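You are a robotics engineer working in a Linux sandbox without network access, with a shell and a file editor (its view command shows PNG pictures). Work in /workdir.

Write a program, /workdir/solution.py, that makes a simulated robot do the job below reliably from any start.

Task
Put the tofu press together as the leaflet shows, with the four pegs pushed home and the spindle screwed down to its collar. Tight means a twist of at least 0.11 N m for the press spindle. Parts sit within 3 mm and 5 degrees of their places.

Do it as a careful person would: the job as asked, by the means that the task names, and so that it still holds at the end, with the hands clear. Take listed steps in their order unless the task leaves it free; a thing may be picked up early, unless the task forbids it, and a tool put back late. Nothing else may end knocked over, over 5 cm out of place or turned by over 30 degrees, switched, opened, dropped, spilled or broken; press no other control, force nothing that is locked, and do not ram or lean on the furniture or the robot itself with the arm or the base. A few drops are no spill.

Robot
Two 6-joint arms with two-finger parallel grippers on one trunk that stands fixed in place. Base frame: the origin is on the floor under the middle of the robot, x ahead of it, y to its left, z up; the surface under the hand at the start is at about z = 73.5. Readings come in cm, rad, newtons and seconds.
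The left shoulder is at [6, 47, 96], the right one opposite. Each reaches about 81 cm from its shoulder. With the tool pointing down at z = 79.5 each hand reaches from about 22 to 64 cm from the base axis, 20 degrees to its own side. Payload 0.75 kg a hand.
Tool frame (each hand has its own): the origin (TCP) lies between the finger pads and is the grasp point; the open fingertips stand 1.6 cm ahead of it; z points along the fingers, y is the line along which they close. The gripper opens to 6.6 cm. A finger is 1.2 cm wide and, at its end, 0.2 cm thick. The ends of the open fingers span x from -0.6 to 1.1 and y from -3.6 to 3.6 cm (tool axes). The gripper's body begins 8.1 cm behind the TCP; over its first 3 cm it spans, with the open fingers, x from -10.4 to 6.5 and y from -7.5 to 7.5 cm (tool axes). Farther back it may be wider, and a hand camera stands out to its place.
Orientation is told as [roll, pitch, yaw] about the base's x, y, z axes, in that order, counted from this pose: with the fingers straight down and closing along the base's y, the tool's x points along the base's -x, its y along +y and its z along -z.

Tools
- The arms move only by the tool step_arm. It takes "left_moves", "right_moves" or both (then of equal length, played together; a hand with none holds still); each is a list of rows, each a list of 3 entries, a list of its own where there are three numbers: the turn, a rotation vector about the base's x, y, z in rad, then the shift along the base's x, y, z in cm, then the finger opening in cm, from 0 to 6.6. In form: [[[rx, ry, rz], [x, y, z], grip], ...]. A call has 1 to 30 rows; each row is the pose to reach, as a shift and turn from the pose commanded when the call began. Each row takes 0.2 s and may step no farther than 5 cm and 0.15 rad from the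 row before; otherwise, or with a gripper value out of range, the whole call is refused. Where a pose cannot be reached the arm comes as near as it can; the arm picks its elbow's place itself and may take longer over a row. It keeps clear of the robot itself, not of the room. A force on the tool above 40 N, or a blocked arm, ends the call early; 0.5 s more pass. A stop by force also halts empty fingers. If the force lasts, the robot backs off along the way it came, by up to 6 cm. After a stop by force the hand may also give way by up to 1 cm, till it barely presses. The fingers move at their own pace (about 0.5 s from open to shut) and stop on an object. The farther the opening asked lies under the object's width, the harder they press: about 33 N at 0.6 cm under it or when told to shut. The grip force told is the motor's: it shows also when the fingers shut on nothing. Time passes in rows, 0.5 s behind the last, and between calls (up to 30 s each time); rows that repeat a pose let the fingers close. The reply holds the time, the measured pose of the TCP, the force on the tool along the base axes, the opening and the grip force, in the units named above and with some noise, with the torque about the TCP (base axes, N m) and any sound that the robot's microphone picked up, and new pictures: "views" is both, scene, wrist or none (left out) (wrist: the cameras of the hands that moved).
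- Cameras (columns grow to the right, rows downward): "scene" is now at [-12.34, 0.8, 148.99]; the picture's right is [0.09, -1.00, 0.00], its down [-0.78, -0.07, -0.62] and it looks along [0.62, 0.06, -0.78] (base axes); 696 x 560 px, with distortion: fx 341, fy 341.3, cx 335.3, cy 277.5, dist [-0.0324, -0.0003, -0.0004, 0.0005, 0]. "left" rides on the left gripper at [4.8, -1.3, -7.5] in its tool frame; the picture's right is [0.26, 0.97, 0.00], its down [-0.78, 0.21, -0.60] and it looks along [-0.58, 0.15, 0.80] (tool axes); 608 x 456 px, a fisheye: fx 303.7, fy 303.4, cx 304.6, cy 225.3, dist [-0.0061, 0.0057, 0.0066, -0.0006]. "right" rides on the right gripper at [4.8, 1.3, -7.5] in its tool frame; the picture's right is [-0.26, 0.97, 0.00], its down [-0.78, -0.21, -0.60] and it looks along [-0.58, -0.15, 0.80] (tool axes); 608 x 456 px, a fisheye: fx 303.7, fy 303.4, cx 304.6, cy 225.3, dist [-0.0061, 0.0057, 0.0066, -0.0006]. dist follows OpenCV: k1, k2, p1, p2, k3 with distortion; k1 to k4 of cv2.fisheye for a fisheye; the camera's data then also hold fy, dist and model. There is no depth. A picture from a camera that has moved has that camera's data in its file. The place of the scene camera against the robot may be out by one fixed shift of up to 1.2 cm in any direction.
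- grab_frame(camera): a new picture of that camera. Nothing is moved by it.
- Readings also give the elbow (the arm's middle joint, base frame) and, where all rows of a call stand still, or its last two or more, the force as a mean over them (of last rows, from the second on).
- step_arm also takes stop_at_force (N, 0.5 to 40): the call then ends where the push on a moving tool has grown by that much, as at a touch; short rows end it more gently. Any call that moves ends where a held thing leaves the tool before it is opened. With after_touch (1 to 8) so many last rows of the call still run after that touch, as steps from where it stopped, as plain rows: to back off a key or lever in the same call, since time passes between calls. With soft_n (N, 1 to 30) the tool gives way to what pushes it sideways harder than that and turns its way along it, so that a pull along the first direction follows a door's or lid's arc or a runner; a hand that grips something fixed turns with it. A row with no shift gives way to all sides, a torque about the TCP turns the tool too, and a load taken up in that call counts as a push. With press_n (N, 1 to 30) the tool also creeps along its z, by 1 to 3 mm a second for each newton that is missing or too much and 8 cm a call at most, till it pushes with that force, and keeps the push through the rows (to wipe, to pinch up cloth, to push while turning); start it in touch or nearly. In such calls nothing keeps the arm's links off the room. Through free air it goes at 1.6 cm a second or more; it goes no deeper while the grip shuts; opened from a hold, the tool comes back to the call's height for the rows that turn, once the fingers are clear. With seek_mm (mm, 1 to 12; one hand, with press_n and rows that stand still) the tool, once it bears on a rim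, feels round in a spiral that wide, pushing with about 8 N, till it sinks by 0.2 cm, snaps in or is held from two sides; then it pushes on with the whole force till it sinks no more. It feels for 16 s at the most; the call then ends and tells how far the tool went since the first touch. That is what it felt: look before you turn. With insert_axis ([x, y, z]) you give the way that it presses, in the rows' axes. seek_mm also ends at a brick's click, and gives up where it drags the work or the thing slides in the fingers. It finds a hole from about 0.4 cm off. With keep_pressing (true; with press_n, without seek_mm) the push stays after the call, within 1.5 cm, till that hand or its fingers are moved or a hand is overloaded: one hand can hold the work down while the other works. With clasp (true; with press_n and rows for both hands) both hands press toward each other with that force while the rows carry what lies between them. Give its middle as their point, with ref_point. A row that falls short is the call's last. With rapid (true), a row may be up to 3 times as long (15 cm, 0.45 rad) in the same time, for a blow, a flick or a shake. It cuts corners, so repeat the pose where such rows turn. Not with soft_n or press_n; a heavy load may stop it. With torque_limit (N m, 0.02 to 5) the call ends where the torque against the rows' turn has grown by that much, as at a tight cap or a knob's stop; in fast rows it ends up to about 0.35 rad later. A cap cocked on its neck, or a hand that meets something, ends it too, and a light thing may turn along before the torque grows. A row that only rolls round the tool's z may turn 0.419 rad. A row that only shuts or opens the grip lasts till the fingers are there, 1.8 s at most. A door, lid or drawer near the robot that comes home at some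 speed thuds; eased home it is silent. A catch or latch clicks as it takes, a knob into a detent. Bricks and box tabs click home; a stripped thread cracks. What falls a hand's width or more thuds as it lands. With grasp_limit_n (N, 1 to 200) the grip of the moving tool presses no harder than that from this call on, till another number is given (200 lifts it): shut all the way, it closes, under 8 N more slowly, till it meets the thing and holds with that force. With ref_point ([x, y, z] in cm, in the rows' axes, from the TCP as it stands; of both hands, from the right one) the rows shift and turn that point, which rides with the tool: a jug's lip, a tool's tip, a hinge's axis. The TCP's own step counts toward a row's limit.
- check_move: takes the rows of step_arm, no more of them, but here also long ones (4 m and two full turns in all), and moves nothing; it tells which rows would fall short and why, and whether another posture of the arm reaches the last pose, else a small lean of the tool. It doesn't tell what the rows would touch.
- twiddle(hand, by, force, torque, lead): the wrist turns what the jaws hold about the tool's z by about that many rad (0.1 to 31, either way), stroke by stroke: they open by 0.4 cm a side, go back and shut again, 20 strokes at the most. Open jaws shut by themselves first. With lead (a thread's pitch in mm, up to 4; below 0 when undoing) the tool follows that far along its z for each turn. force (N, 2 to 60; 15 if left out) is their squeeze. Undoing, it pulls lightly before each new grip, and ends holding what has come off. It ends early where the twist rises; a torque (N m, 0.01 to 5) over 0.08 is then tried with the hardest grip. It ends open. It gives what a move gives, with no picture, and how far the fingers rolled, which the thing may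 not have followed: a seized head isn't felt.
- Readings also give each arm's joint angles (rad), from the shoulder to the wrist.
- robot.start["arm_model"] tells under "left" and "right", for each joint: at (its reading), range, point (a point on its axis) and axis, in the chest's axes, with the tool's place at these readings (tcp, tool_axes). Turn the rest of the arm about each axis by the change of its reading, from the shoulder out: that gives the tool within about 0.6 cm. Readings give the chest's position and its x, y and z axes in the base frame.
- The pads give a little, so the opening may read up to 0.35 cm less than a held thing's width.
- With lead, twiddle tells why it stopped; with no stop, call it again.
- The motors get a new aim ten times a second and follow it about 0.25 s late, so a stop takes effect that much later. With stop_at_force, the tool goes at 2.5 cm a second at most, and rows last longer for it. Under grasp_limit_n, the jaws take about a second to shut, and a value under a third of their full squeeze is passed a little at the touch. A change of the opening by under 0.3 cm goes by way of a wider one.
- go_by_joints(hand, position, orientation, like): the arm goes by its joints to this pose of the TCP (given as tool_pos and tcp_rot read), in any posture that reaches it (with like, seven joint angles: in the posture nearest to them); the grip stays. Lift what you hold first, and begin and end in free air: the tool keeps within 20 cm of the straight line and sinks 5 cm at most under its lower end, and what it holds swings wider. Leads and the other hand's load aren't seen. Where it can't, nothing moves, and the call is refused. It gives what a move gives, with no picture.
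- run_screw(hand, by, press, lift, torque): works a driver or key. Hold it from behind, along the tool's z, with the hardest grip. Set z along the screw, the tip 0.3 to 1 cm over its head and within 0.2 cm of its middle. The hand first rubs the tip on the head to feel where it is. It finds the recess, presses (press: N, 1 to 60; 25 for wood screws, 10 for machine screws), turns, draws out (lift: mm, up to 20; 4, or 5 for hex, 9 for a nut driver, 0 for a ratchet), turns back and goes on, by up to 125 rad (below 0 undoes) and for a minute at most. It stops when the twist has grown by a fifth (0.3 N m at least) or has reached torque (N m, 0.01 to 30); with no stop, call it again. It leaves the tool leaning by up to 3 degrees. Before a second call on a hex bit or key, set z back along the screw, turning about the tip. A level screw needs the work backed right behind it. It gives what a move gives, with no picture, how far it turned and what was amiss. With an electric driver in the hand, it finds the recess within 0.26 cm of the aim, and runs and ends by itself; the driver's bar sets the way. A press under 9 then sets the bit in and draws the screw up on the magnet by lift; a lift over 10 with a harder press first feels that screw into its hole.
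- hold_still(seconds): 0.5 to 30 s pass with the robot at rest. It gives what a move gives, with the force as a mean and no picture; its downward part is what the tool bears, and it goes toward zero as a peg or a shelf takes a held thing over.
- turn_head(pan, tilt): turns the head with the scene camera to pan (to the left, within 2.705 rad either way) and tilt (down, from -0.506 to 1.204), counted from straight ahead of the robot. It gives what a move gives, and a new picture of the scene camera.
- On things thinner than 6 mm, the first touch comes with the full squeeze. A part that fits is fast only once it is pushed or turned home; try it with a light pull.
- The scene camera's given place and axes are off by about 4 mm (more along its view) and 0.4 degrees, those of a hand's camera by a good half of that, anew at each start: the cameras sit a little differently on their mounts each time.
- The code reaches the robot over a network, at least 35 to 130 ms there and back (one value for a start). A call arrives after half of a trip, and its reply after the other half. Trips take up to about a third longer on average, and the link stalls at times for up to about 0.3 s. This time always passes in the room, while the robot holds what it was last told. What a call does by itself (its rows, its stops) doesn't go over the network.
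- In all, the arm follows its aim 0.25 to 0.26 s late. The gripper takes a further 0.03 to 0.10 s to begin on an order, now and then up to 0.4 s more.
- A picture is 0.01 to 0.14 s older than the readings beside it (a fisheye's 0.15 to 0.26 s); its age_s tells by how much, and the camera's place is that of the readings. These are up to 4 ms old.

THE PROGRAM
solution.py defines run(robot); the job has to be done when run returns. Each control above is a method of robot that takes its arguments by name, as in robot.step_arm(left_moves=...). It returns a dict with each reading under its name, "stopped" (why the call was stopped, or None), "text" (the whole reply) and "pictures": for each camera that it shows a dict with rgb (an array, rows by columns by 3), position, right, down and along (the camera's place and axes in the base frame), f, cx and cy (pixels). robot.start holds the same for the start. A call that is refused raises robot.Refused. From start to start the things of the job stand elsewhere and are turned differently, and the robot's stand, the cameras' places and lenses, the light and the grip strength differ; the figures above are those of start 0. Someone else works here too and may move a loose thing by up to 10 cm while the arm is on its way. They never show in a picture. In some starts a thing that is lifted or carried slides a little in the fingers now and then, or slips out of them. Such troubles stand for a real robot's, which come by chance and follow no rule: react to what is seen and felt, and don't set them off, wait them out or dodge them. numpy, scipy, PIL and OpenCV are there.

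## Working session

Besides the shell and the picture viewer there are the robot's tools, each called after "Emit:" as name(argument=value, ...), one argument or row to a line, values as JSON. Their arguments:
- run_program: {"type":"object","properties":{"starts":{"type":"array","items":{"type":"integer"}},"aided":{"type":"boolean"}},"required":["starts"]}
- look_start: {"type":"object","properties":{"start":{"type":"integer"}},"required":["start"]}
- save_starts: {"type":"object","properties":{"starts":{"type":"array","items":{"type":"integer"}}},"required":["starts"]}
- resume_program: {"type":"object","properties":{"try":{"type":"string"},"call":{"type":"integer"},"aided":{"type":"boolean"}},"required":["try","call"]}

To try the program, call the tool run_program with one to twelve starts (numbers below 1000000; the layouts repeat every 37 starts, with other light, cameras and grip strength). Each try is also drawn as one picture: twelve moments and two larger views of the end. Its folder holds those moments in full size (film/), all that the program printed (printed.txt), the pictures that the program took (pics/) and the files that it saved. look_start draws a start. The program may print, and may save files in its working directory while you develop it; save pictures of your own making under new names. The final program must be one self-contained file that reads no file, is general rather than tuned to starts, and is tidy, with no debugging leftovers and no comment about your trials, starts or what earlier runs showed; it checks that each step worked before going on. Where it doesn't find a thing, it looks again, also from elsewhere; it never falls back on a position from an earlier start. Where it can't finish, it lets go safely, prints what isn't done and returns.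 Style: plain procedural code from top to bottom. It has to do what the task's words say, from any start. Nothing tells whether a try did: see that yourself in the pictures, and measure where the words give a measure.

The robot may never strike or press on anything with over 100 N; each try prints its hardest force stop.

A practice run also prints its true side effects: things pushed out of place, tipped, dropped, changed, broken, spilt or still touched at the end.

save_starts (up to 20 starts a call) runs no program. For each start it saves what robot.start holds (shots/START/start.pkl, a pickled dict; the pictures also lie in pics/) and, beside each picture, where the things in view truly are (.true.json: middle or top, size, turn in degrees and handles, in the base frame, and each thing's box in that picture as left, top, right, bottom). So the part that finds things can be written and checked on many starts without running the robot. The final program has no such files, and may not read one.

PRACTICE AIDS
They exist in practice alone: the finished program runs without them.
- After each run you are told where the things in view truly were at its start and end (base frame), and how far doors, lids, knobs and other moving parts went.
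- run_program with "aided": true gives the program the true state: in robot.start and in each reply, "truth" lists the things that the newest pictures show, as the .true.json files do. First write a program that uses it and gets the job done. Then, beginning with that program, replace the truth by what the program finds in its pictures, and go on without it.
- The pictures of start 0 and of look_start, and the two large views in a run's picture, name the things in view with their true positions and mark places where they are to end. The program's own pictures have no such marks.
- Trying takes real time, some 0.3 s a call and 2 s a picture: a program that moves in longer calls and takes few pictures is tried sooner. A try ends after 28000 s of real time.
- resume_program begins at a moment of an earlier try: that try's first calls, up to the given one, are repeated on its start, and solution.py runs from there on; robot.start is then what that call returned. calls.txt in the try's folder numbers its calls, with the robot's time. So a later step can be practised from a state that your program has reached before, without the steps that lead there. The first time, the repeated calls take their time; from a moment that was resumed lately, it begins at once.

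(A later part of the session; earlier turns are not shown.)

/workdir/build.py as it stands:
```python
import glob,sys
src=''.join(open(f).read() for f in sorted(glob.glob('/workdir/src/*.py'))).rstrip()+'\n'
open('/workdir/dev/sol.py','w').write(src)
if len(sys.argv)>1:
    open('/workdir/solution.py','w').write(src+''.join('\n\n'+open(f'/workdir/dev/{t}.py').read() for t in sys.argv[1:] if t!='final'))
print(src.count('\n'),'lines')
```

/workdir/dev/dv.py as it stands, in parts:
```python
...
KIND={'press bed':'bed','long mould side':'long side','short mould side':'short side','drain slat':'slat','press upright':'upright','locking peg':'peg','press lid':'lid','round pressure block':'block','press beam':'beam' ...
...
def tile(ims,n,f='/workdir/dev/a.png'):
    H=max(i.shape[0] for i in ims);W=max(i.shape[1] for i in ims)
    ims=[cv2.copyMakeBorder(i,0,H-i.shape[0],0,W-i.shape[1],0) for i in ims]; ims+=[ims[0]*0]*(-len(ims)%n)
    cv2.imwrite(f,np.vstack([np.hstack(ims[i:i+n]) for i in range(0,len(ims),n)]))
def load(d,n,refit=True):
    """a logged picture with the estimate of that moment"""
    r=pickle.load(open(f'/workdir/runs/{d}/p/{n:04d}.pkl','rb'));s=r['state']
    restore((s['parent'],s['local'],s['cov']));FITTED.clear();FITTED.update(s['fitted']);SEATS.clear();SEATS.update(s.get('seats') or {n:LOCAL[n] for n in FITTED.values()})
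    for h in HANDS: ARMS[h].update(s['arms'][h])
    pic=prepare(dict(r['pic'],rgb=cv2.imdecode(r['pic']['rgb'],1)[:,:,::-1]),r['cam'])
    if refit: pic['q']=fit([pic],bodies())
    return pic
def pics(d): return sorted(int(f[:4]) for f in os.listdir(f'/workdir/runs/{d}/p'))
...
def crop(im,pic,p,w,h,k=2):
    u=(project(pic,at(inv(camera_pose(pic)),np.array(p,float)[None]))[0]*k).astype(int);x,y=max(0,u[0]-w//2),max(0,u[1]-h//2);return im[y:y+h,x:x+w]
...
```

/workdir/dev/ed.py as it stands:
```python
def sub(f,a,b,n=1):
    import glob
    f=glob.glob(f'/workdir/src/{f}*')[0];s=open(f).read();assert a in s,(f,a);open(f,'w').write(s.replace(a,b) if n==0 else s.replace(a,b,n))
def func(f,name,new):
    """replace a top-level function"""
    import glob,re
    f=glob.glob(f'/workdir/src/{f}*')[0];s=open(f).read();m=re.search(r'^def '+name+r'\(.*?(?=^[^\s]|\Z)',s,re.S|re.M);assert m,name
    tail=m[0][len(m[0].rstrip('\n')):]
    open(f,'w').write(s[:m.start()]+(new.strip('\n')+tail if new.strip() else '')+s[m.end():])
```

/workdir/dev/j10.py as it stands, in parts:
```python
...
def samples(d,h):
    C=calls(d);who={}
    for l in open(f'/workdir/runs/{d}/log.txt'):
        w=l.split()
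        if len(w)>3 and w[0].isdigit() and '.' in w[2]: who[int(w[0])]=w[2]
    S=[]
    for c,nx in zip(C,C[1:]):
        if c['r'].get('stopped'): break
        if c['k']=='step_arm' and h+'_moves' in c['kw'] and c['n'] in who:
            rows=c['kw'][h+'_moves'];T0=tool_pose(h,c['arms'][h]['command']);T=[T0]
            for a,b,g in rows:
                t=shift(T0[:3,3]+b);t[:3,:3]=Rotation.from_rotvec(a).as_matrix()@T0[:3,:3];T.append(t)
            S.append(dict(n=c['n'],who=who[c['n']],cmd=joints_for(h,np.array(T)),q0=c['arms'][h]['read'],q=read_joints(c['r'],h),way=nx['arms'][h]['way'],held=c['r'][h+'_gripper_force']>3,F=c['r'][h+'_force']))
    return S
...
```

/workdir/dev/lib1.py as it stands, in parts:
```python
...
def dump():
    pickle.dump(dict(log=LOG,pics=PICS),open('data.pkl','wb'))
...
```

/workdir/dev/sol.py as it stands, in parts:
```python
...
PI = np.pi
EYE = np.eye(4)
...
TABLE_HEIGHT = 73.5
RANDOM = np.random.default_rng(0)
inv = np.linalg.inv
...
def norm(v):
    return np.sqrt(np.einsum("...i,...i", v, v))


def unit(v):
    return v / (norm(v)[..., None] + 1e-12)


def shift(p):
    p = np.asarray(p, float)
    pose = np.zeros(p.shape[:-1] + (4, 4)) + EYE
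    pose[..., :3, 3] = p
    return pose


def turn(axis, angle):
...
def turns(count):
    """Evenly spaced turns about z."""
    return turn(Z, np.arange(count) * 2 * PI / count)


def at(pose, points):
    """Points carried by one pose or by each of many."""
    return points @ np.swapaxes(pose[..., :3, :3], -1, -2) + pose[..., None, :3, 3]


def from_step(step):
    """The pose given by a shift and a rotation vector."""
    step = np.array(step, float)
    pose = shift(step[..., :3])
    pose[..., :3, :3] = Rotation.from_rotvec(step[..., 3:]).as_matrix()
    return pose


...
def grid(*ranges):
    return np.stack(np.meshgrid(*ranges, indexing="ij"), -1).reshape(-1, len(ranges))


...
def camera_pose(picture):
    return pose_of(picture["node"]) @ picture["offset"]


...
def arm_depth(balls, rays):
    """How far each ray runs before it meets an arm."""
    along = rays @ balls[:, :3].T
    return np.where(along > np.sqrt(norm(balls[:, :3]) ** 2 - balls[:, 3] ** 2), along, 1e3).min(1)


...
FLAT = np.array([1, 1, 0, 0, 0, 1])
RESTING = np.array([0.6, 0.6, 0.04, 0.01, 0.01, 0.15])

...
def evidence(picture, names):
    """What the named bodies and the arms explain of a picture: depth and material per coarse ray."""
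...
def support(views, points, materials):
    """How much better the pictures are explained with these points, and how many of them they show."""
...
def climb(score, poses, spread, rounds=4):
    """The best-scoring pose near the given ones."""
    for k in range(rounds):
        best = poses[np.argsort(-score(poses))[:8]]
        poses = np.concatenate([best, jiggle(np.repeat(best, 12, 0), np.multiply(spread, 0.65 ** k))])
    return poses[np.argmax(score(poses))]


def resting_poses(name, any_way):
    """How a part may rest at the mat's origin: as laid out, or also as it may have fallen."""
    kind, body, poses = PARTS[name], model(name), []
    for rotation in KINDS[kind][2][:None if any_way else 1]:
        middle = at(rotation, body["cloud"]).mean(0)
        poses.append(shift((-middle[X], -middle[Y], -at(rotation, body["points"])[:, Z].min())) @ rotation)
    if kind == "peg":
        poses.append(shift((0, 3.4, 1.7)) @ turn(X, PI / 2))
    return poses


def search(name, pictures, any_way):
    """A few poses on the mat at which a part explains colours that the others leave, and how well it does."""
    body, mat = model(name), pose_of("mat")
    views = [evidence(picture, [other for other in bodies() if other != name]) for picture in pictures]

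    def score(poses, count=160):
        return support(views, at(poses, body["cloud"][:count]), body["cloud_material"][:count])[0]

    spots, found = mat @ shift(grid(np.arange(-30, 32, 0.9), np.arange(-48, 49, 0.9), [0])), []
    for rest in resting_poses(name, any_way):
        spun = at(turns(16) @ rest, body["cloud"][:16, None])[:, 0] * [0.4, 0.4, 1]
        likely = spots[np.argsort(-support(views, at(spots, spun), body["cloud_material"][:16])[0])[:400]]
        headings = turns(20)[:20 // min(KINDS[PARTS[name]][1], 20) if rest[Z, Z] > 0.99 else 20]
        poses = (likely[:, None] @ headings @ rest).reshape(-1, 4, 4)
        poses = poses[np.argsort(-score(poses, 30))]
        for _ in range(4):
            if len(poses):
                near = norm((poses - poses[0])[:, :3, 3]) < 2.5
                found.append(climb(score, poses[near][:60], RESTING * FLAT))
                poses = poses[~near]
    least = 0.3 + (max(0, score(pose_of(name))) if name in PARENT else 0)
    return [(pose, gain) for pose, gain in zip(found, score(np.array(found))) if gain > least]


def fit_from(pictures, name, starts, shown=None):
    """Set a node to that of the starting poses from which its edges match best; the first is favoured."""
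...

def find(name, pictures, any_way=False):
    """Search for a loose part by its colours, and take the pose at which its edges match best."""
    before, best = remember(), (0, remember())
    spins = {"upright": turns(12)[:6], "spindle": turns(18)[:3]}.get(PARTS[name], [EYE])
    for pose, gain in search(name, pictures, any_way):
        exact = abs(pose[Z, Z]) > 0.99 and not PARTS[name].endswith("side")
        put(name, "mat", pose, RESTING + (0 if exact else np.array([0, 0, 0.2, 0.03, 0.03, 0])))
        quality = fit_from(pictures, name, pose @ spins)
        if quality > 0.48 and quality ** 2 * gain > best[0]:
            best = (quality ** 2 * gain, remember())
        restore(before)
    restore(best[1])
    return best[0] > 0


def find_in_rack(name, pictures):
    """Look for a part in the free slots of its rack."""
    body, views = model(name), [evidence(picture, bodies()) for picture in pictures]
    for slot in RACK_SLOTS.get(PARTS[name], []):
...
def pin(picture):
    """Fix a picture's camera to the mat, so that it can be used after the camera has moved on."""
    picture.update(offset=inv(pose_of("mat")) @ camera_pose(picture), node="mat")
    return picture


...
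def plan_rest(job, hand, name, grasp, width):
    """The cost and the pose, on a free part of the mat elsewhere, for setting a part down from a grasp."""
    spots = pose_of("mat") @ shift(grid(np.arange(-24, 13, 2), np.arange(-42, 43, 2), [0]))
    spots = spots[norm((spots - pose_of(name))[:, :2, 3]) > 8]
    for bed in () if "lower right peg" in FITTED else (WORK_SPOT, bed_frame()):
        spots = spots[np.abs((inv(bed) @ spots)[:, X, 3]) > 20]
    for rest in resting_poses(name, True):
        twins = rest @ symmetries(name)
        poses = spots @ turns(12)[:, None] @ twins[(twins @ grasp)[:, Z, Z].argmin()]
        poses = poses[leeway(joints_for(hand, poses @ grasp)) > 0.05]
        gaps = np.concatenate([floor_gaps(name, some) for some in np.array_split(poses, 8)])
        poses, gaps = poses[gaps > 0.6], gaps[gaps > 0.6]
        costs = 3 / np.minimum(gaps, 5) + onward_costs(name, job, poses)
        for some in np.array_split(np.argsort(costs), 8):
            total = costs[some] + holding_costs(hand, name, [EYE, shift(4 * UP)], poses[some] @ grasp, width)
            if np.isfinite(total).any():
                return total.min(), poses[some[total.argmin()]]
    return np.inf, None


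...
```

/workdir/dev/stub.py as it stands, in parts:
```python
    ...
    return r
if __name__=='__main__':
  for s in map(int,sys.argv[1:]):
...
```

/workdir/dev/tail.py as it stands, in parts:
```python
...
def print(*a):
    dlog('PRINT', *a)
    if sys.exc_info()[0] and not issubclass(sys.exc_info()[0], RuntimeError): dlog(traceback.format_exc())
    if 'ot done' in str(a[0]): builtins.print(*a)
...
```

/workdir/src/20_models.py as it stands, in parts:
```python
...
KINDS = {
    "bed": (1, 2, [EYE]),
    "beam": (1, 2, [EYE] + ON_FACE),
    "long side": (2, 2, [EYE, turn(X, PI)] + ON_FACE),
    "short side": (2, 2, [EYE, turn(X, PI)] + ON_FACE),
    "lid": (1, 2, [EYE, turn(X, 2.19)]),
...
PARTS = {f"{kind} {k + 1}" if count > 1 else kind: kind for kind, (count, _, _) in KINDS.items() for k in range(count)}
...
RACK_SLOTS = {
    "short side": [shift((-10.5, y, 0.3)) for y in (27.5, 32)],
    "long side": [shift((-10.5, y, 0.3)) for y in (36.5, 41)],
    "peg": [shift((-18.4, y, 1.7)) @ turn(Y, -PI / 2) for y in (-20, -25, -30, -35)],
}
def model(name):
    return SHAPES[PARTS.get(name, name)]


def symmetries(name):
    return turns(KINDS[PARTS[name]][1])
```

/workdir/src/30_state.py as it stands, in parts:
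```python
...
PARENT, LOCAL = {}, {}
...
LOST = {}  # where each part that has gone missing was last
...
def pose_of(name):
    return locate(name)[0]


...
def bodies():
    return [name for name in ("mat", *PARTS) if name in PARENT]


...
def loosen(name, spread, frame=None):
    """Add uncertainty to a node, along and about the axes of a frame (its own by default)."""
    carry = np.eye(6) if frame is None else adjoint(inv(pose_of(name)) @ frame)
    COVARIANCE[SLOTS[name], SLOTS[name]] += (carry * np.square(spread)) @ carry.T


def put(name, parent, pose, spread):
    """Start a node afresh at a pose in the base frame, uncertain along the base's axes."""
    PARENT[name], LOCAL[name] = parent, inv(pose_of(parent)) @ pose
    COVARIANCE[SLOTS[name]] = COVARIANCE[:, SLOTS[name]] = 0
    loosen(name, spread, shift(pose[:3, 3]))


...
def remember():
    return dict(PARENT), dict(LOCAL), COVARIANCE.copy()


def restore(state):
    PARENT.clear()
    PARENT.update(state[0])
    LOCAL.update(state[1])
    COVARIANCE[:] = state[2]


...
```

Emit:
run_program(
  starts=[0,2,7,9],
  aided=true,
)

```text
start 0: the program ran to its end; ended at 845 s after 462 calls; force stops 0; side effects: none; picture: runs/014_start0/film.png
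truly, at the start (base frame, cm): press bed middle [48.9, 5.1, 77.5], turned -84.0 degrees; long mould side middle [46.0, 43.5, 78.0], turned 0.0 degrees; short mould side middle [46.0, 34.5, 78.0], turned 0.0 degrees; drain slat middle [53.4, -40.0, 75.5], turned 100.0 degrees; press upright middle [60.9, -14.7, 83.5], turned 144.0 degrees; long mould side middle [46.0, 39.0, 78.0], turned 0.0 degrees; short mould side middle [46.0, 30.0, 78.0], turned 0.0 degrees; drain slat middle [49.1, -30.2, 75.5], turned 117.0 degrees; press upright middle [67.3, -19.9, 83.5], turned -73.0 degrees; locking peg middle [34.7, -17.5, 76.4], turned -90.0 degrees; locking peg middle [34.7, -22.5, 76.4], turned -90.0 degrees; locking peg middle [34.7, -27.5, 76.4], turned -90.0 degrees; locking peg middle [34.7, -32.5, 76.4], turned -90.0 degrees; press lid middle [33.8, 2.5, 77.3], turned -90.0 degrees; round pressure block middle [66.6, -26.7, 76.7], turned -118.0 degrees; press beam middle [46.0, 23.0, 75.8], turned 0.0 degrees
truly, at the end (base frame, cm): press bed middle [48.9, 5.1, 77.5], turned -84.0 degrees; long mould side middle [45.9, 43.5, 78.0], turned 0.0 degrees; short mould side middle [50.7, 26.1, 76.2], turned 9.0 degrees; drain slat middle [50.5, -23.3, 75.5], turned 74.0 degrees; press upright middle [51.3, -15.6, 76.5], turned -70.0 degrees; long mould side middle [46.0, 39.0, 78.0], turned 0.0 degrees; short mould side middle [46.0, 30.0, 78.0], turned 0.0 degrees; drain slat middle [49.1, -30.2, 75.5], turned 117.0 degrees; press upright middle [58.5, -9.6, 75.7], turned 102.0 degrees; locking peg middle [34.7, -17.4, 76.4], turned -91.0 degrees; locking peg middle [36.3, -5.7, 75.4], turned 63.0 degrees; locking peg middle [34.7, -27.4, 76.4], turned -91.0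 degrees; locking peg middle [35.4, -31.0, 76.9], turned -90.0 degrees; press lid middle [33.7, 2.5, 77.3], turned -90.0 degrees; round pressure block middle [62.1, -12.8, 76.7], turned -104.0 degrees; press beam middle [49.0, 21.3, 76.4], turned 6.0 degrees
Not done: left upright, right upright, lower left peg, lower right peg, left slat, right slat, far long side, near long side, left short side, right short side, lid, block, beam, upper left peg, upper right peg, spindle, screwing the spindle down

start 2: the program ran to its end; ended at 678 s after 396 calls; force stops 0; side effects: tp post0 on the floor; picture: runs/014_start2/film.png
truly, at the start (base frame, cm): press bed middle [48.0, 2.5, 77.5], turned -90.0 degrees; long mould side middle [46.0, 43.5, 78.0], turned 0.0 degrees; short mould side middle [46.0, 34.5, 78.0], turned 0.0 degrees; drain slat middle [45.0, -18.5, 75.5], turned -90.0 degrees; press upright middle [32.2, -37.9, 83.5], turned 172.0 degrees; long mould side middle [46.0, 39.0, 78.0], turned 0.0 degrees; short mould side middle [46.0, 30.0, 78.0], turned 0.0 degrees; drain slat middle [65.5, -39.0, 75.5], turned -4.0 degrees; press upright middle [67.1, -22.3, 83.5], turned -173.0 degrees; locking peg middle [34.7, -17.5, 76.4], turned -90.0 degrees; locking peg middle [34.7, -22.5, 76.4], turned -90.0 degrees; locking peg middle [34.7, -27.5, 76.4], turned -90.0 degrees; locking peg middle [34.7, -32.5, 76.4], turned -90.0 degrees; press lid middle [33.8, 2.5, 77.3], turned -90.0 degrees; round pressure block middle [37.5, -37.6, 76.7], turned -28.0 degrees; press beam middle [46.0, 23.0, 75.8], turned 0.0 degrees
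truly, at the end (base frame, cm): press bed middle [48.0, 2.5, 77.5], turned -90.0 degrees; long mould side middle [46.0, 43.5, 78.0], turned 0.0 degrees; short mould side middle [46.1, 34.5, 78.0], turned 0.0 degrees; drain slat middle [49.8, -18.7, 75.5], turned 84.0 degrees; press upright middle [17.6, -32.5, 1.1], turned 54.0 degrees; long mould side middle [46.0, 39.0, 78.0], turned 0.0 degrees; short mould side middle [46.0, 30.0, 78.0], turned 0.0 degrees; drain slat middle [65.5, -39.0, 75.5], turned -4.0 degrees; press upright middle [68.9, -20.3, 75.7], turned 172.0 degrees; locking peg middle [34.7, -17.4, 76.4], turned -92.0 degrees; locking peg middle [17.4, -5.7, 5.2], turned 132.0 degrees; locking peg middle [34.7, -27.4, 76.4], turned -92.0 degrees; locking peg middle [34.7, -33.9, 76.3], turned -28.0 degrees; press lid middle [32.3, 0.3, 77.3], turned -114.0 degrees; round pressure block middle [37.3, -37.8, 76.7], turned -26.0 degrees; press beam middle [45.9, 22.7, 75.8], turned 3.0 degrees
Not done: left upright, right upright, lower left peg, lower right peg, left slat, right slat, far long side, near long side, left short side, right short side, lid, block, beam, upper left peg, upper right peg, spindle, screwing the spindle down

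start 7: the program ran to its end; ended at 1110 s after 555 calls; force stops 0; side effects: tp post0 on the floor; picture: runs/014_start7/film.png
truly, at the start (base frame, cm): press bed middle [48.0, 2.5, 77.5], turned -90.0 degrees; long mould side middle [46.0, 43.5, 78.0], turned 0.0 degrees; short mould side middle [46.0, 34.5, 78.0], turned 0.0 degrees; drain slat middle [65.3, -13.9, 75.5], turned -40.0 degrees; press upright middle [31.5, -39.1, 83.5], turned -15.0 degrees; long mould side middle [46.0, 39.0, 78.0], turned 0.0 degrees; short mould side middle [46.0, 30.0, 78.0], turned 0.0 degrees; drain slat middle [45.3, -19.7, 75.5], turned -40.0 degrees; press upright middle [36.6, -37.7, 83.5], turned -76.0 degrees; locking peg middle [34.7, -17.5, 76.4], turned -90.0 degrees; locking peg middle [34.7, -22.5, 76.4], turned -90.0 degrees; locking peg middle [34.7, -27.5, 76.4], turned -90.0 degrees; locking peg middle [34.7, -32.5, 76.4], turned -90.0 degrees; press lid middle [32.8, -0.5, 77.3], turned 1.0 degrees; round pressure block middle [42.2, -39.1, 76.7], turned 169.0 degrees; press beam middle [60.9, 14.2, 75.8], turned -92.0 degrees
truly, at the end (base frame, cm): press bed middle [48.0, 2.5, 77.5], turned -90.0 degrees; long mould side middle [48.5, 49.1, 74.8], turned 0.0 degrees; short mould side middle [46.0, 34.5, 78.0], turned 0.0 degrees; drain slat middle [65.5, -13.1, 75.5], turned -42.0 degrees; long mould side middle [46.0, 39.0, 78.0], turned 0.0 degrees; short mould side middle [46.0, 30.0, 78.0], turned 0.0 degrees; drain slat middle [40.5, -15.2, 76.5], turned -79.0 degrees; press upright middle [39.8, -31.0, 76.2], turned 57.0 degrees; locking peg middle [35.0, -17.6, 76.8], turned -92.0 degrees; locking peg middle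 [32.4, -13.1, 75.4], turned -153.0 degrees; locking peg middle [34.7, -27.4, 76.4], turned -92.0 degrees; locking peg middle [35.4, -13.6, 76.3], turned 154.0 degrees; press lid middle [35.4, 1.2, 78.3], turned -90.0 degrees; round pressure block middle [53.0, -17.8, 76.5], turned 39.0 degrees; press beam middle [60.9, 7.1, 75.8], turned -91.0 degrees; press spindle middle [65.4, -30.8, 76.3], turned -175.0 degrees
Not done: left upright, right upright, lower left peg, lower right peg, left slat, right slat, far long side, near long side, left short side, right short side, lid, block, beam, upper left peg, upper right peg, spindle, screwing the spindle down

start 9: the program ran to its end; ended at 1100 s after 541 calls; force stops 0; side effects: tp post0 on the floor; picture: runs/014_start9/film.png
truly, at the start (base frame, cm): press bed middle [48.0, 2.5, 77.5], turned -90.0 degrees; long mould side middle [46.0, 43.5, 78.0], turned 0.0 degrees; short mould side middle [46.0, 34.5, 78.0], turned 0.0 degrees; drain slat middle [50.9, -19.8, 75.5], turned 64.0 degrees; press upright middle [29.3, -9.4, 83.5], turned 123.0 degrees; long mould side middle [46.0, 39.0, 78.0], turned 0.0 degrees; short mould side middle [46.0, 30.0, 78.0], turned 0.0 degrees; drain slat middle [64.5, -14.1, 75.5], turned -12.0 degrees; press upright middle [61.7, -26.3, 83.5], turned -18.0 degrees; locking peg middle [34.7, -17.5, 76.4], turned -90.0 degrees; locking peg middle [34.7, -22.5, 76.4], turned -90.0 degrees; locking peg middle [34.7, -27.5, 76.4], turned -90.0 degrees; locking peg middle [34.7, -32.5, 76.4], turned -90.0 degrees; press lid middle [33.8, 2.5, 77.3], turned -90.0 degrees; round pressure block middle [34.1, -38.2, 76.7], turned 171.0 degrees; press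 beam middle [46.0, 23.0, 75.8], turned 0.0 degrees
truly, at the end (base frame, cm): press bed middle [48.0, 2.5, 77.5], turned -90.0 degrees; long mould side middle [54.1, 47.7, 75.5], turned -3.0 degrees; short mould side middle [49.4, 27.2, 77.2], turned 0.0 degrees; drain slat middle [53.0, -13.8, 77.0], turned -65.0 degrees; press upright middle [24.7, -31.9, 1.1], turned 117.0 degrees; long mould side middle [46.0, 39.0, 78.0], turned 0.0 degrees; short mould side middle [46.0, 30.2, 78.0], turned 0.0 degrees; drain slat middle [64.9, -14.5, 75.5], turned -17.0 degrees; press upright middle [62.2, -9.9, 76.5], turned -43.0 degrees; locking peg middle [34.7, -17.4, 76.4], turned -92.0 degrees; locking peg middle [34.0, -14.3, 76.3], turned 50.0 degrees; locking peg middle [34.7, -27.4, 76.4], turned -92.0 degrees; locking peg middle [35.5, -30.3, 76.9], turned -89.0 degrees; press lid middle [47.5, 2.7, 80.4], turned -107.0 degrees; round pressure block middle [46.7, -16.3, 76.5], turned -75.0 degrees; press beam middle [46.1, 22.9, 75.8], turned 0.0 degrees
Not done: left upright, right upright, lower left peg, lower right peg, left slat, right slat, far long side, near long side, left short side, right short side, lid, block, beam, upper left peg, upper right peg, spindle, screwing the spindle down
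```

```bash
cd /workdir/dev; for s in 0 2 7 9; do echo == $s; grep -E 'DROP|FOUND|PRINT|TEXT' ../runs/014_start$s/log.txt | grep -v injected | tr -s ' ' | cut -d' ' -f1,3- | cut -c1-90 | tr '\n' ';' | sed 's/DROP/\nDROP/g' | sed -E 's/\.[0-9]+//g'; echo; done; ./lg 014_start0 20 70 'settle|JOB' | sed -E 's/.* e\[([^]]*)\].*/\1/' | tr '\n' '|'
```

```text
== 0
 128 
DROP upright 1 [64 -5 91]; 154 FOUND upright 1 True; 177 
DROP peg 1 [ 41 -24 80]; 213 FOUND peg 1 True; 228 
DROP long side 1 [45 43 78]; 266 FOUND long side 1 True; 285 
DROP lid [33 2 77]; 323 FOUND lid True; 342 
DROP short side 1 [48 14 85]; 378 FOUND short side 1 False; 399 
DROP block [56 -3. 83]; 448 FOUND block True; 476 
DROP beam [49 18 84]; 522 FOUND beam False; 546 
DROP peg 3 [41 -5 84]; 612 FOUND peg 3 False; 640 
DROP spindle [ 56 -18 81]; 702 FOUND spindle False; 737 
DROP slat 2 [ 48 -14 83]; 819 FOUND slat 2 True; 845 PRINT Not done: left upright, right upright, lower left peg, lower right peg, left ;
== 2
 59 
DROP upright 1 [71 -9 87]; 87 FOUND upright 1 True; 108 
DROP peg 1 [ 35 -30 80]; 140 FOUND peg 1 True; 160 
DROP slat 1 [54 -9 97]; 192 FOUND slat 1 True; 207 
DROP long side 1 [45 43 79]; 250 FOUND long side 1 True; 269 TEXT heard: thud, thud; 269 
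DROP upright 2 [ 24 -24 79]; 302 FOUND upright 2 False; 321 
DROP lid [47 2 85]; 357 FOUND lid True; 381 
DROP short side 1 [47 30 83]; 425 FOUND short side 1 True; 446 
DROP block [ 38 -35 78. ]; 488 FOUND block True; 504 
DROP beam [45 20 86]; 550 FOUND beam True; 568 TEXT heard: thud; 568 
DROP peg 3 [ 31 -10 81 ]; 606 FOUND peg 3 True; 622 
DROP spindle [51 -1 89]; 666 FOUND spindle True; 678 PRINT Not done: left upright, right upright, lower left peg, lower right peg, left ;
== 7
 73 
DROP upright 1 [ 47 -23 79]; 74 TEXT heard: thud, thud; 102 FOUND upright 1 False; 123 
DROP peg 1 [ 39 -14 82]; 163 FOUND peg 1 True; 185 
DROP slat 1 [ 39 -10 85]; 232 FOUND slat 1 False; 249 
DROP long side 1 [52 38 88]; 297 FOUND long side 1 False; 321 
DROP upright 2 [ 43 -17 83]; 369 FOUND upright 2 True; 410 
DROP lid [48 1 85]; 456 FOUND lid False; 476 
DROP short side 1 [47 33 78]; 544 FOUND short side 1 False; 570 
DROP block [ 50 -17 86]; 633 FOUND block True; 668 
DROP beam [50 2 95]; 734 FOUND beam True; 763 
DROP peg 3 [41 -9 84]; 840 FOUND peg 3 False; 870 
DROP spindle [ 63 -24 82]; 943 FOUND spindle False; 986 
DROP slat 2 [65 -9 87]; 1070 FOUND slat 2 True; 1109 PRINT Not done: left upright, right upright, lower left peg, lower right peg, left;
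== 9
 60 TEXT heard: thud; 60 
DROP upright 1 [65 0 95]; 88 FOUND upright 1 True; 109 
DROP peg 1 [ 41 -21 82]; 154 FOUND peg 1 True; 177 
DROP slat 1 [ 51 -12 87]; 208 FOUND slat 1 False; 227 TEXT heard: thud; 227 
DROP long side 1 [54 34 87]; 278 FOUND long side 1 False; 303 TEXT heard: thud, thud; 303 
DROP upright 2 [31 -1 89]; 369 FOUND upright 2 False; 405 
DROP lid [48 2 85]; 475 FOUND lid False; 511 
DROP short side 1 [48 12 84]; 582 FOUND short side 1 True; 617 
DROP block [ 47 -19 80]; 674 FOUND block False; 712 
DROP beam [46 23 77]; 771 FOUND beam False; 812 
DROP peg 3 [ 35 -10 81]; 884 FOUND peg 3 False; 912 
DROP spindle [ 54 -23 80]; 977 FOUND spindle True; 1004 PRINT RuntimeError('the slat is no longer where it was'); 1075 FOUND slat 2 False; 1100 PRINT Not done: left upright, right upright, lower left peg, lower right peg, left;
 27 52.2 JOB stretch 0.6|-0.09 0.03 -0.27|0.03 0.08 -0.22|0.16 -0.12 0.05|0.08 -0.04 -0.02|0.1 -0.05 -0.08|0.01 0.06 0.|0.08 0.04 0.14|-0.11 -0.07 0.04|0.04 -0.07 0.04|-0.14 0.07 0.06|0.06 0.01 0.07|-0.12 0.14 -0.02| 40 70.9 JOB stretch 0.5|0.18 -0.11 -0.06|-0.01 -0.11 -0.05|0.1 -0.13 0.27|-0.05 0.11 0.22|0.02 -0.08 -0.31|-0.11 0.23 0.23|-0.12 0.16 -0.01|0.07 0.01 0.14|0.11 -0.17 -0.04|-0.11 -0.02 0.02|0. 0.16 0.08|-0.03 0.03 0.02| 53 94.1 JOB stretch 0.72|-0.01 0.09 -0.08|0.22 0.01 0.06|-0.03 -0.05 0.05|-0.09 -0.02 -0.06|-0.13 0.03 -0.09|0.02 0.02 -0.09|-0.04 -0.11 0.16|-0.02 -0.15 0.08|0.1 0.01 0.09|-0.01 0.08 -0.07|-0.03 0.2 -0.06|-0.06 -0.07 0.13| 65 111.5 JOB drop upright 1|-0.11 0.01 -0.16|
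```

```bash
cd /workdir/dev; cat > dr.py <<'E'
from dv import *
import re
KIND['press spindle']='spindle'
def cases(pat='014_start%d',starts=(0,2,7,9)):
    out=[]
    for s in starts:
        d=pat%s
        for l in open(f'/workdir/runs/{d}/log.txt'):
            w=l.split()
            if len(w)<3: continue
            if w[2]=='DROP': name=l.split('DROP ')[1].split(' [')[0];spot=np.array(l.split('[')[1].split(']')[0].split(),float);a=int(w[0])
            if w[2]=='FOUND' and a:
                ps=[p for p in pics(d) if a<p<=int(w[0])];T={};B={}
                for P,D in ((ps,T),([p for p in pics(d) if p<a][-12:],B)):
                    for p in P:
                        for t in pickle.load(open(f'/workdir/runs/{d}/p/{p:04d}.pkl','rb'))['truth'] or []:
                            if KIND.get(t['name'])==PARTS[name]: D[tuple(t['centre'])]=t
                new=sorted(T.values(),key=lambda t:-min([norm(np.subtract(t['centre'],c)) for c in B],default=9)+.001*norm(t['centre']-spot))
                out.append(dict(d=d,name=name,spot=spot,pics=ps,true=new[0] if new else None,found=w[-1]));a=0
    return out
if __name__=='__main__':
    C=cases();pickle.dump(C,open('drops.pkl','wb'));ims=[]
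    for i,c in enumerate(C):
        t=c['true'];p=np.array(t['centre']) if t else np.r_[c['spot'][:2],76]
        best=None
        for n in c['pics'][1:]:
            pic=load(c['d'],n,False);l=at(inv(camera_pose(pic)),p[None]);sc=l[0,2]/norm(l)[0]**1.5*(arm_depth(pic['balls'],unit(l))[0]>norm(l)[0])
            if best is None or sc>best[0]: best=(sc,pic)
        pic=best[1];im=(255*(pic['rgb'][:,:,::-1]/255)**.75).astype(np.uint8);im=np.ascontiguousarray(crop(im,pic,p,200,170,1));cv2.putText(im,f"{i} {c['name']} {c['found'][0]}",(3,14),0,.5,(0,255,0),2);ims.append(im)
    tile(ims,9)
E
python dr.py
```

```text
(no output)
```

View /workdir/dev/a.png

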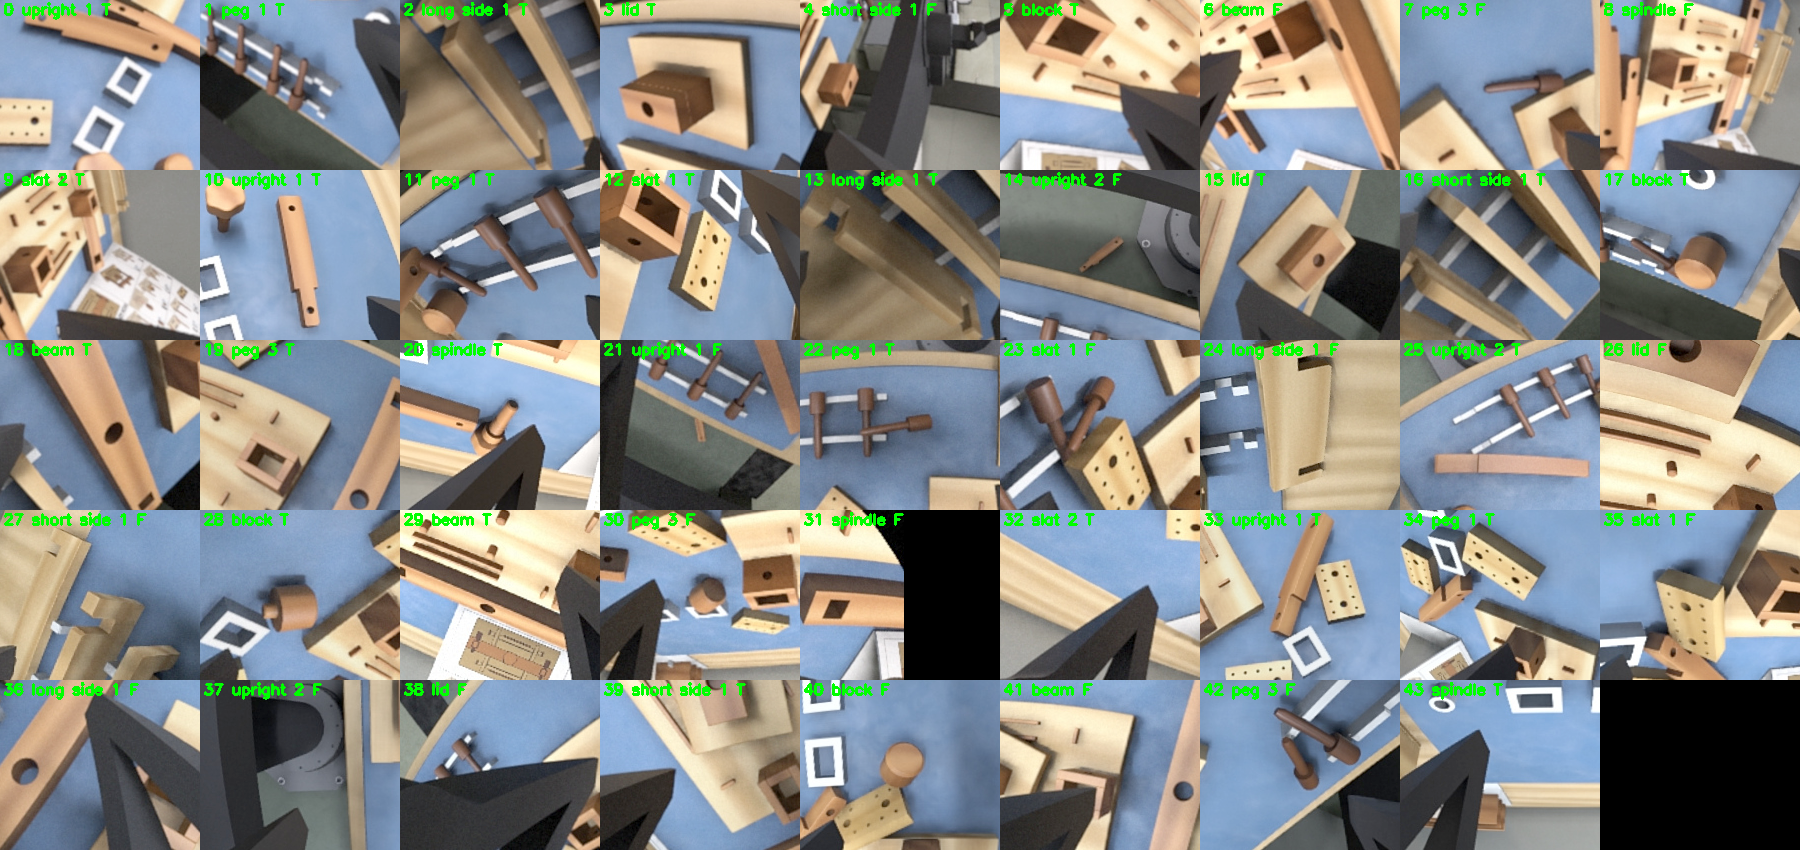

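```bash
cd /workdir/dev; cat > e_tmp.py <<'E'
from ed import *
func('45','resting_poses','''
def resting_poses(name):
    """How a part can rest at the mat's origin, the way in which it is laid out first."""
    body, poses = model(name), []
    for rotation in KINDS[PARTS[name]][2]:
        middle = at(rotation, body["cloud"]).mean(0)
        poses.append(shift((-middle[X], -middle[Y], -at(rotation, body["points"])[:, Z].min())) @ rotation)
    return poses


def laid_poses(name, views):
    """Poses of a part as it is laid out, on the spots of the mat that look most like it."""
    body, rest = model(name), resting_poses(name)[0]
    spots = pose_of("mat") @ shift(grid(np.arange(-30, 32, 0.9), np.arange(-48, 49, 0.9), [0]))
    spun = at(turns(16) @ rest, body["cloud"][:16, None])[:, 0] * [0.4, 0.4, 1]
    likely = spots[np.argsort(-support(views, at(spots, spun), body["cloud_material"][:16])[0])[:400]]
    return (likely[:, None] @ turns(20)[:max(1, 20 // len(symmetries(name)))] @ rest).reshape(-1, 4, 4)


def fallen_poses(name, views):
    """Poses of a part turned any way, its length along two points in space that look like its wood."""
    body, extent = model(name), np.ptp(model(name)["points"], axis=0)
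    points = at(pose_of("mat"), RANDOM.uniform((-30, -48, -1), (32, 56, 3), (60000, 3)))
    if name in LOST:
        below = np.r_[LOST[name][:2], pose_of("mat")[Z, 3] + 1.5]
        points = np.vstack([points, RANDOM.normal(below, (8, 8, 3.5), (60000, 3))])
    gain = support(views, points[:, None], body["cloud_material"][:1])[0]
    gain[points[:, Z] < TABLE_HEIGHT] = 0
    a, b = np.concatenate([points[np.argsort(-gain)[RANDOM.integers(count, size=(2, 4000))]] for count in (30, 150, 700)], 1)
    a, b = (ends[norm(b - a) < extent.max()] for ends in (a, b))
    along = from_step(np.c_[(a + b) / 2, PI * unit(unit(b - a) + EYE[extent.argmax(), :3])])
    rolled = along @ turn(extent.argmax(), RANDOM.uniform(0, 2 * PI, len(a)))
    return rolled @ shift(-body["cloud"].mean(0))
''')
func('45','search','''
def search(name, pictures, any_way):
    """A few poses at which a part explains colours that the others leave, and how well it does."""
    body = model(name)
    views, middle = [evidence(picture, [other for other in bodies() if other != name]) for picture in pictures], shift(body["cloud"].mean(0))

    def score(poses, count=160):
        return support(views, at(poses @ inv(middle), body["cloud"][:count]), body["cloud_material"][:count])[0]

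    poses = (fallen_poses if any_way else laid_poses)(name, views) @ middle
    poses = poses[np.argsort(-score(poses, 30))]
    found = [pose_of("mat") @ slot @ middle for slot in RACK_SLOTS.get(PARTS[name], [])]
    for _ in range(5 if any_way else 4):
        if len(poses):
            near = norm((poses - poses[0])[:, :3, 3]) < 2.5
            found.append(climb(score, poses[near][:60], *((FALLEN, 12) if any_way else (RESTING * FLAT, 4))))
            poses = poses[~near]
    least = (0.1 if any_way else 0.3) + (max(0, score(pose_of(name) @ middle)) if name in PARENT else 0)
    return [(pose @ inv(middle), gain) for pose, gain in zip(found, score(np.array(found))) if gain > least]
''')
sub('45','''RESTING = np''','''FALLEN = np.array([0.6, 0.6, 0.6, 0.3, 0.3, 0.3])
RESTING = np''')
sub('45','''    for k in range(rounds):''','''    for scale in np.geomspace(1, 0.2, rounds):''')
sub('45','np.multiply(spread, 0.65 ** k)','np.multiply(spread, scale)')
func('45','find','''
def find(name, pictures, any_way=False):
    """Search for a loose part by its colours, and take the pose at which its edges match best."""
    before, best, middle = remember(), (0, remember()), shift(model(name)["cloud"].mean(0))
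    spins = {"upright": turns(12)[:6], "spindle": turns(18)[:3]}.get(PARTS[name], EYE[None])
    if any_way:
        spins = middle @ np.vstack([spins, turn(X, PI) @ spins]) @ inv(middle)
    for pose, gain in search(name, pictures, any_way):
        put(name, "mat", pose, RESTING)
        loosen(name, any_way * np.array([0, 0, 0.5, 0.15, 0.15, 0]), shift((pose @ middle)[:3, 3]))
        quality = fit_from(pictures, name, pose @ spins)
        DBG.append((pose, gain, quality, pose_of(name)))
        if quality > 0.48 and quality ** 2 * gain > best[0]:
            best = (quality ** 2 * gain, remember())
        restore(before)
    restore(best[1])
    return best[0] > 0
''')
sub('45','FALLEN = ','DBG = []\nFALLEN = ')
sub('50','resting_poses(name, True)','resting_poses(name)')
E
python e_tmp.py; cd ..; python build.py; cd dev; cat > dr2.py <<'E'
"""cache drop cases: pictures with refitted cameras"""
from dr import *
C=cases()
for i,c in enumerate(C):
    ps=[];T={}
    for n in c['pics']:
        p=pin(load(c['d'],n));ps.append({k:v for k,v in p.items() if k!='linear'})
        for t in pickle.load(open(f"/workdir/runs/{c['d']}/p/{n:04d}.pkl",'rb'))['truth'] or []:
            if t['name'] in KIND: T[t['name'],tuple(t['centre'])]=t
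    # keep the five standard views and the two that were aimed at this part's spot
    def aim(p): l=at(inv(camera_pose(p)),np.r_[c['spot'][:2],76][None])[0];return -l[2]/norm(l)
    ps=ps[:5]+sorted(ps[5:],key=aim)[:2]
    c.update(pictures=ps,state=remember(),T=list(T.values()));pickle.dump(c,open(f'/tmp/drop{i}.pkl','wb'))
    print(i,c['name'],c['true'] and c['true']['centre'],' '.join('%.2f'%p['q']['mat'][1] for p in ps))
E
python dr2.py
```

```text
2361 lines
0 upright 1 [51.3, -15.6, 76.5] 0.82 0.61 0.81 0.76 0.73 0.77 0.78
1 peg 1 [35.4, -31.0, 76.9] 0.82 0.83 0.77 0.79 0.78 0.81 0.68
2 long side 1 [45.9, 43.5, 78.0] 0.81 0.73 0.79 0.78 0.83 0.45 0.82
3 lid [33.7, 2.5, 77.3] 0.83 0.80 0.80 0.83 0.83 0.69 0.60
4 short side 1 [49.2, 27.3, 77.2] 0.82 0.86 0.81 0.78 0.83 0.78 0.80
5 block [62.1, -12.8, 76.7] 0.82 0.84 0.80 0.78 0.83 0.84 0.79
6 beam [49.0, 21.3, 76.4] 0.82 0.78 0.80 0.78 0.75 0.82 0.74
7 peg 3 [36.3, -5.7, 75.4] 0.82 0.78 0.80 0.79 0.82 0.73 0.83
8 spindle None 0.81 0.85 0.79 0.79 0.79 0.76 0.75
9 slat 2 [50.5, -23.3, 75.5] 0.78 0.80 0.74 0.75 0.73 0.77 0.71
10 upright 1 [69.0, -19.5, 75.7] 0.85 0.85 0.84 0.86 0.77 0.86 0.85
11 peg 1 [34.7, -33.9, 76.3] 0.85 0.83 0.83 0.84 0.80 0.83 0.82
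12 slat 1 [49.8, -18.7, 75.5] 0.80 0.83 0.83 0.82 0.83 0.79 0.86
13 long side 1 [46.0, 43.5, 78.0] 0.82 0.81 0.81 0.83 0.79 0.46 0.33
14 upright 2 [17.6, -32.5, 1.1] 0.84 0.77 0.83 0.84 0.78 0.82 0.82
15 lid [32.3, 0.3, 77.3] 0.84 0.82 0.84 0.84 0.83 0.83 0.69
16 short side 1 [46.1, 34.5, 78.0] 0.84 0.81 0.85 0.84 0.84 0.79 0.82
17 block [37.3, -37.8, 76.7] 0.85 0.83 0.83 0.81 0.78 0.82 0.75
18 beam [45.9, 22.7, 75.8] 0.85 0.86 0.82 0.82 0.85 0.66 0.67
19 peg 3 [17.2, -5.9, 5.2] 0.84 0.82 0.82 0.82 0.83 0.80 0.83
20 spindle [68.8, -8.9, 76.3] 0.84 0.78 0.82 0.82 0.79 0.63 0.85
21 upright 1 [-29.5, -48.9, 1.1] 0.85 0.83 0.81 0.84 0.85 0.82 0.85
22 peg 1 [35.1, -14.8, 76.4] 0.85 0.88 0.82 0.84 0.83 0.84 0.84
23 slat 1 [40.4, -15.1, 76.5] 0.85 0.79 0.82 0.80 0.81 0.82 0.74
24 long side 1 [48.5, 49.1, 74.8] 0.84 0.80 0.83 0.79 0.83 0.78 0.32
25 upright 2 [39.8, -31.0, 76.2] 0.84 0.77 0.81 0.82 0.84 0.81 0.83
26 lid [35.4, 1.2, 78.3] 0.84 0.71 0.74 0.82 0.83 0.71 0.84
27 short side 1 [46.0, 34.5, 78.0] 0.84 0.67 0.77 0.80 0.74 0.37 0.37
28 block [53.0, -17.8, 76.5] 0.80 0.80 0.84 0.83 0.86 0.72 0.73
29 beam [60.9, 7.1, 75.8] 0.84 0.82 0.80 0.82 0.84 0.84 0.79
30 peg 3 [32.4, -13.1, 75.4] 0.84 0.58 0.79 0.84 0.85 0.80 0.78
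31 spindle [65.4, -30.8, 76.3] 0.84 0.79 0.84 0.82 0.85 0.79 0.81
32 slat 2 [65.5, -13.1, 75.5] 0.84 0.75 0.80 0.79 0.82 0.79 0.79
33 upright 1 [62.1, -9.9, 76.5] 0.83 0.86 0.77 0.84 0.77 0.77 0.77
34 peg 1 [35.5, -30.3, 76.9] 0.83 0.79 0.81 0.77 0.84 0.75 0.81
35 slat 1 [53.1, -13.8, 77.0] 0.83 0.84 0.80 0.80 0.84 0.77 0.80
36 long side 1 [54.1, 47.7, 75.5] 0.82 0.84 0.78 0.82 0.83 0.82 0.54
37 upright 2 [24.7, -31.9, 1.1] 0.82 0.80 0.79 0.77 0.80 0.82 0.64
38 lid [47.5, 2.7, 80.4] 0.82 0.60 0.80 0.78 0.83 0.78 0.81
39 short side 1 [49.4, 27.3, 77.2] 0.82 0.63 0.80 0.80 0.78 0.78 0.82
40 block [50.0, -18.8, 76.6] 0.82 0.73 0.79 0.85 0.83 0.86 0.79
41 beam [46.1, 22.9, 75.8] 0.81 0.73 0.79 0.83 0.84 0.80 0.80
42 peg 3 [34.0, -14.4, 76.3] 0.80 0.52 0.80 0.73 0.83 0.68 0.84
43 spindle [46.0, -22.6, 76.3] 0.83 0.68 0.78 0.81 0.80 0.78 0.78
```

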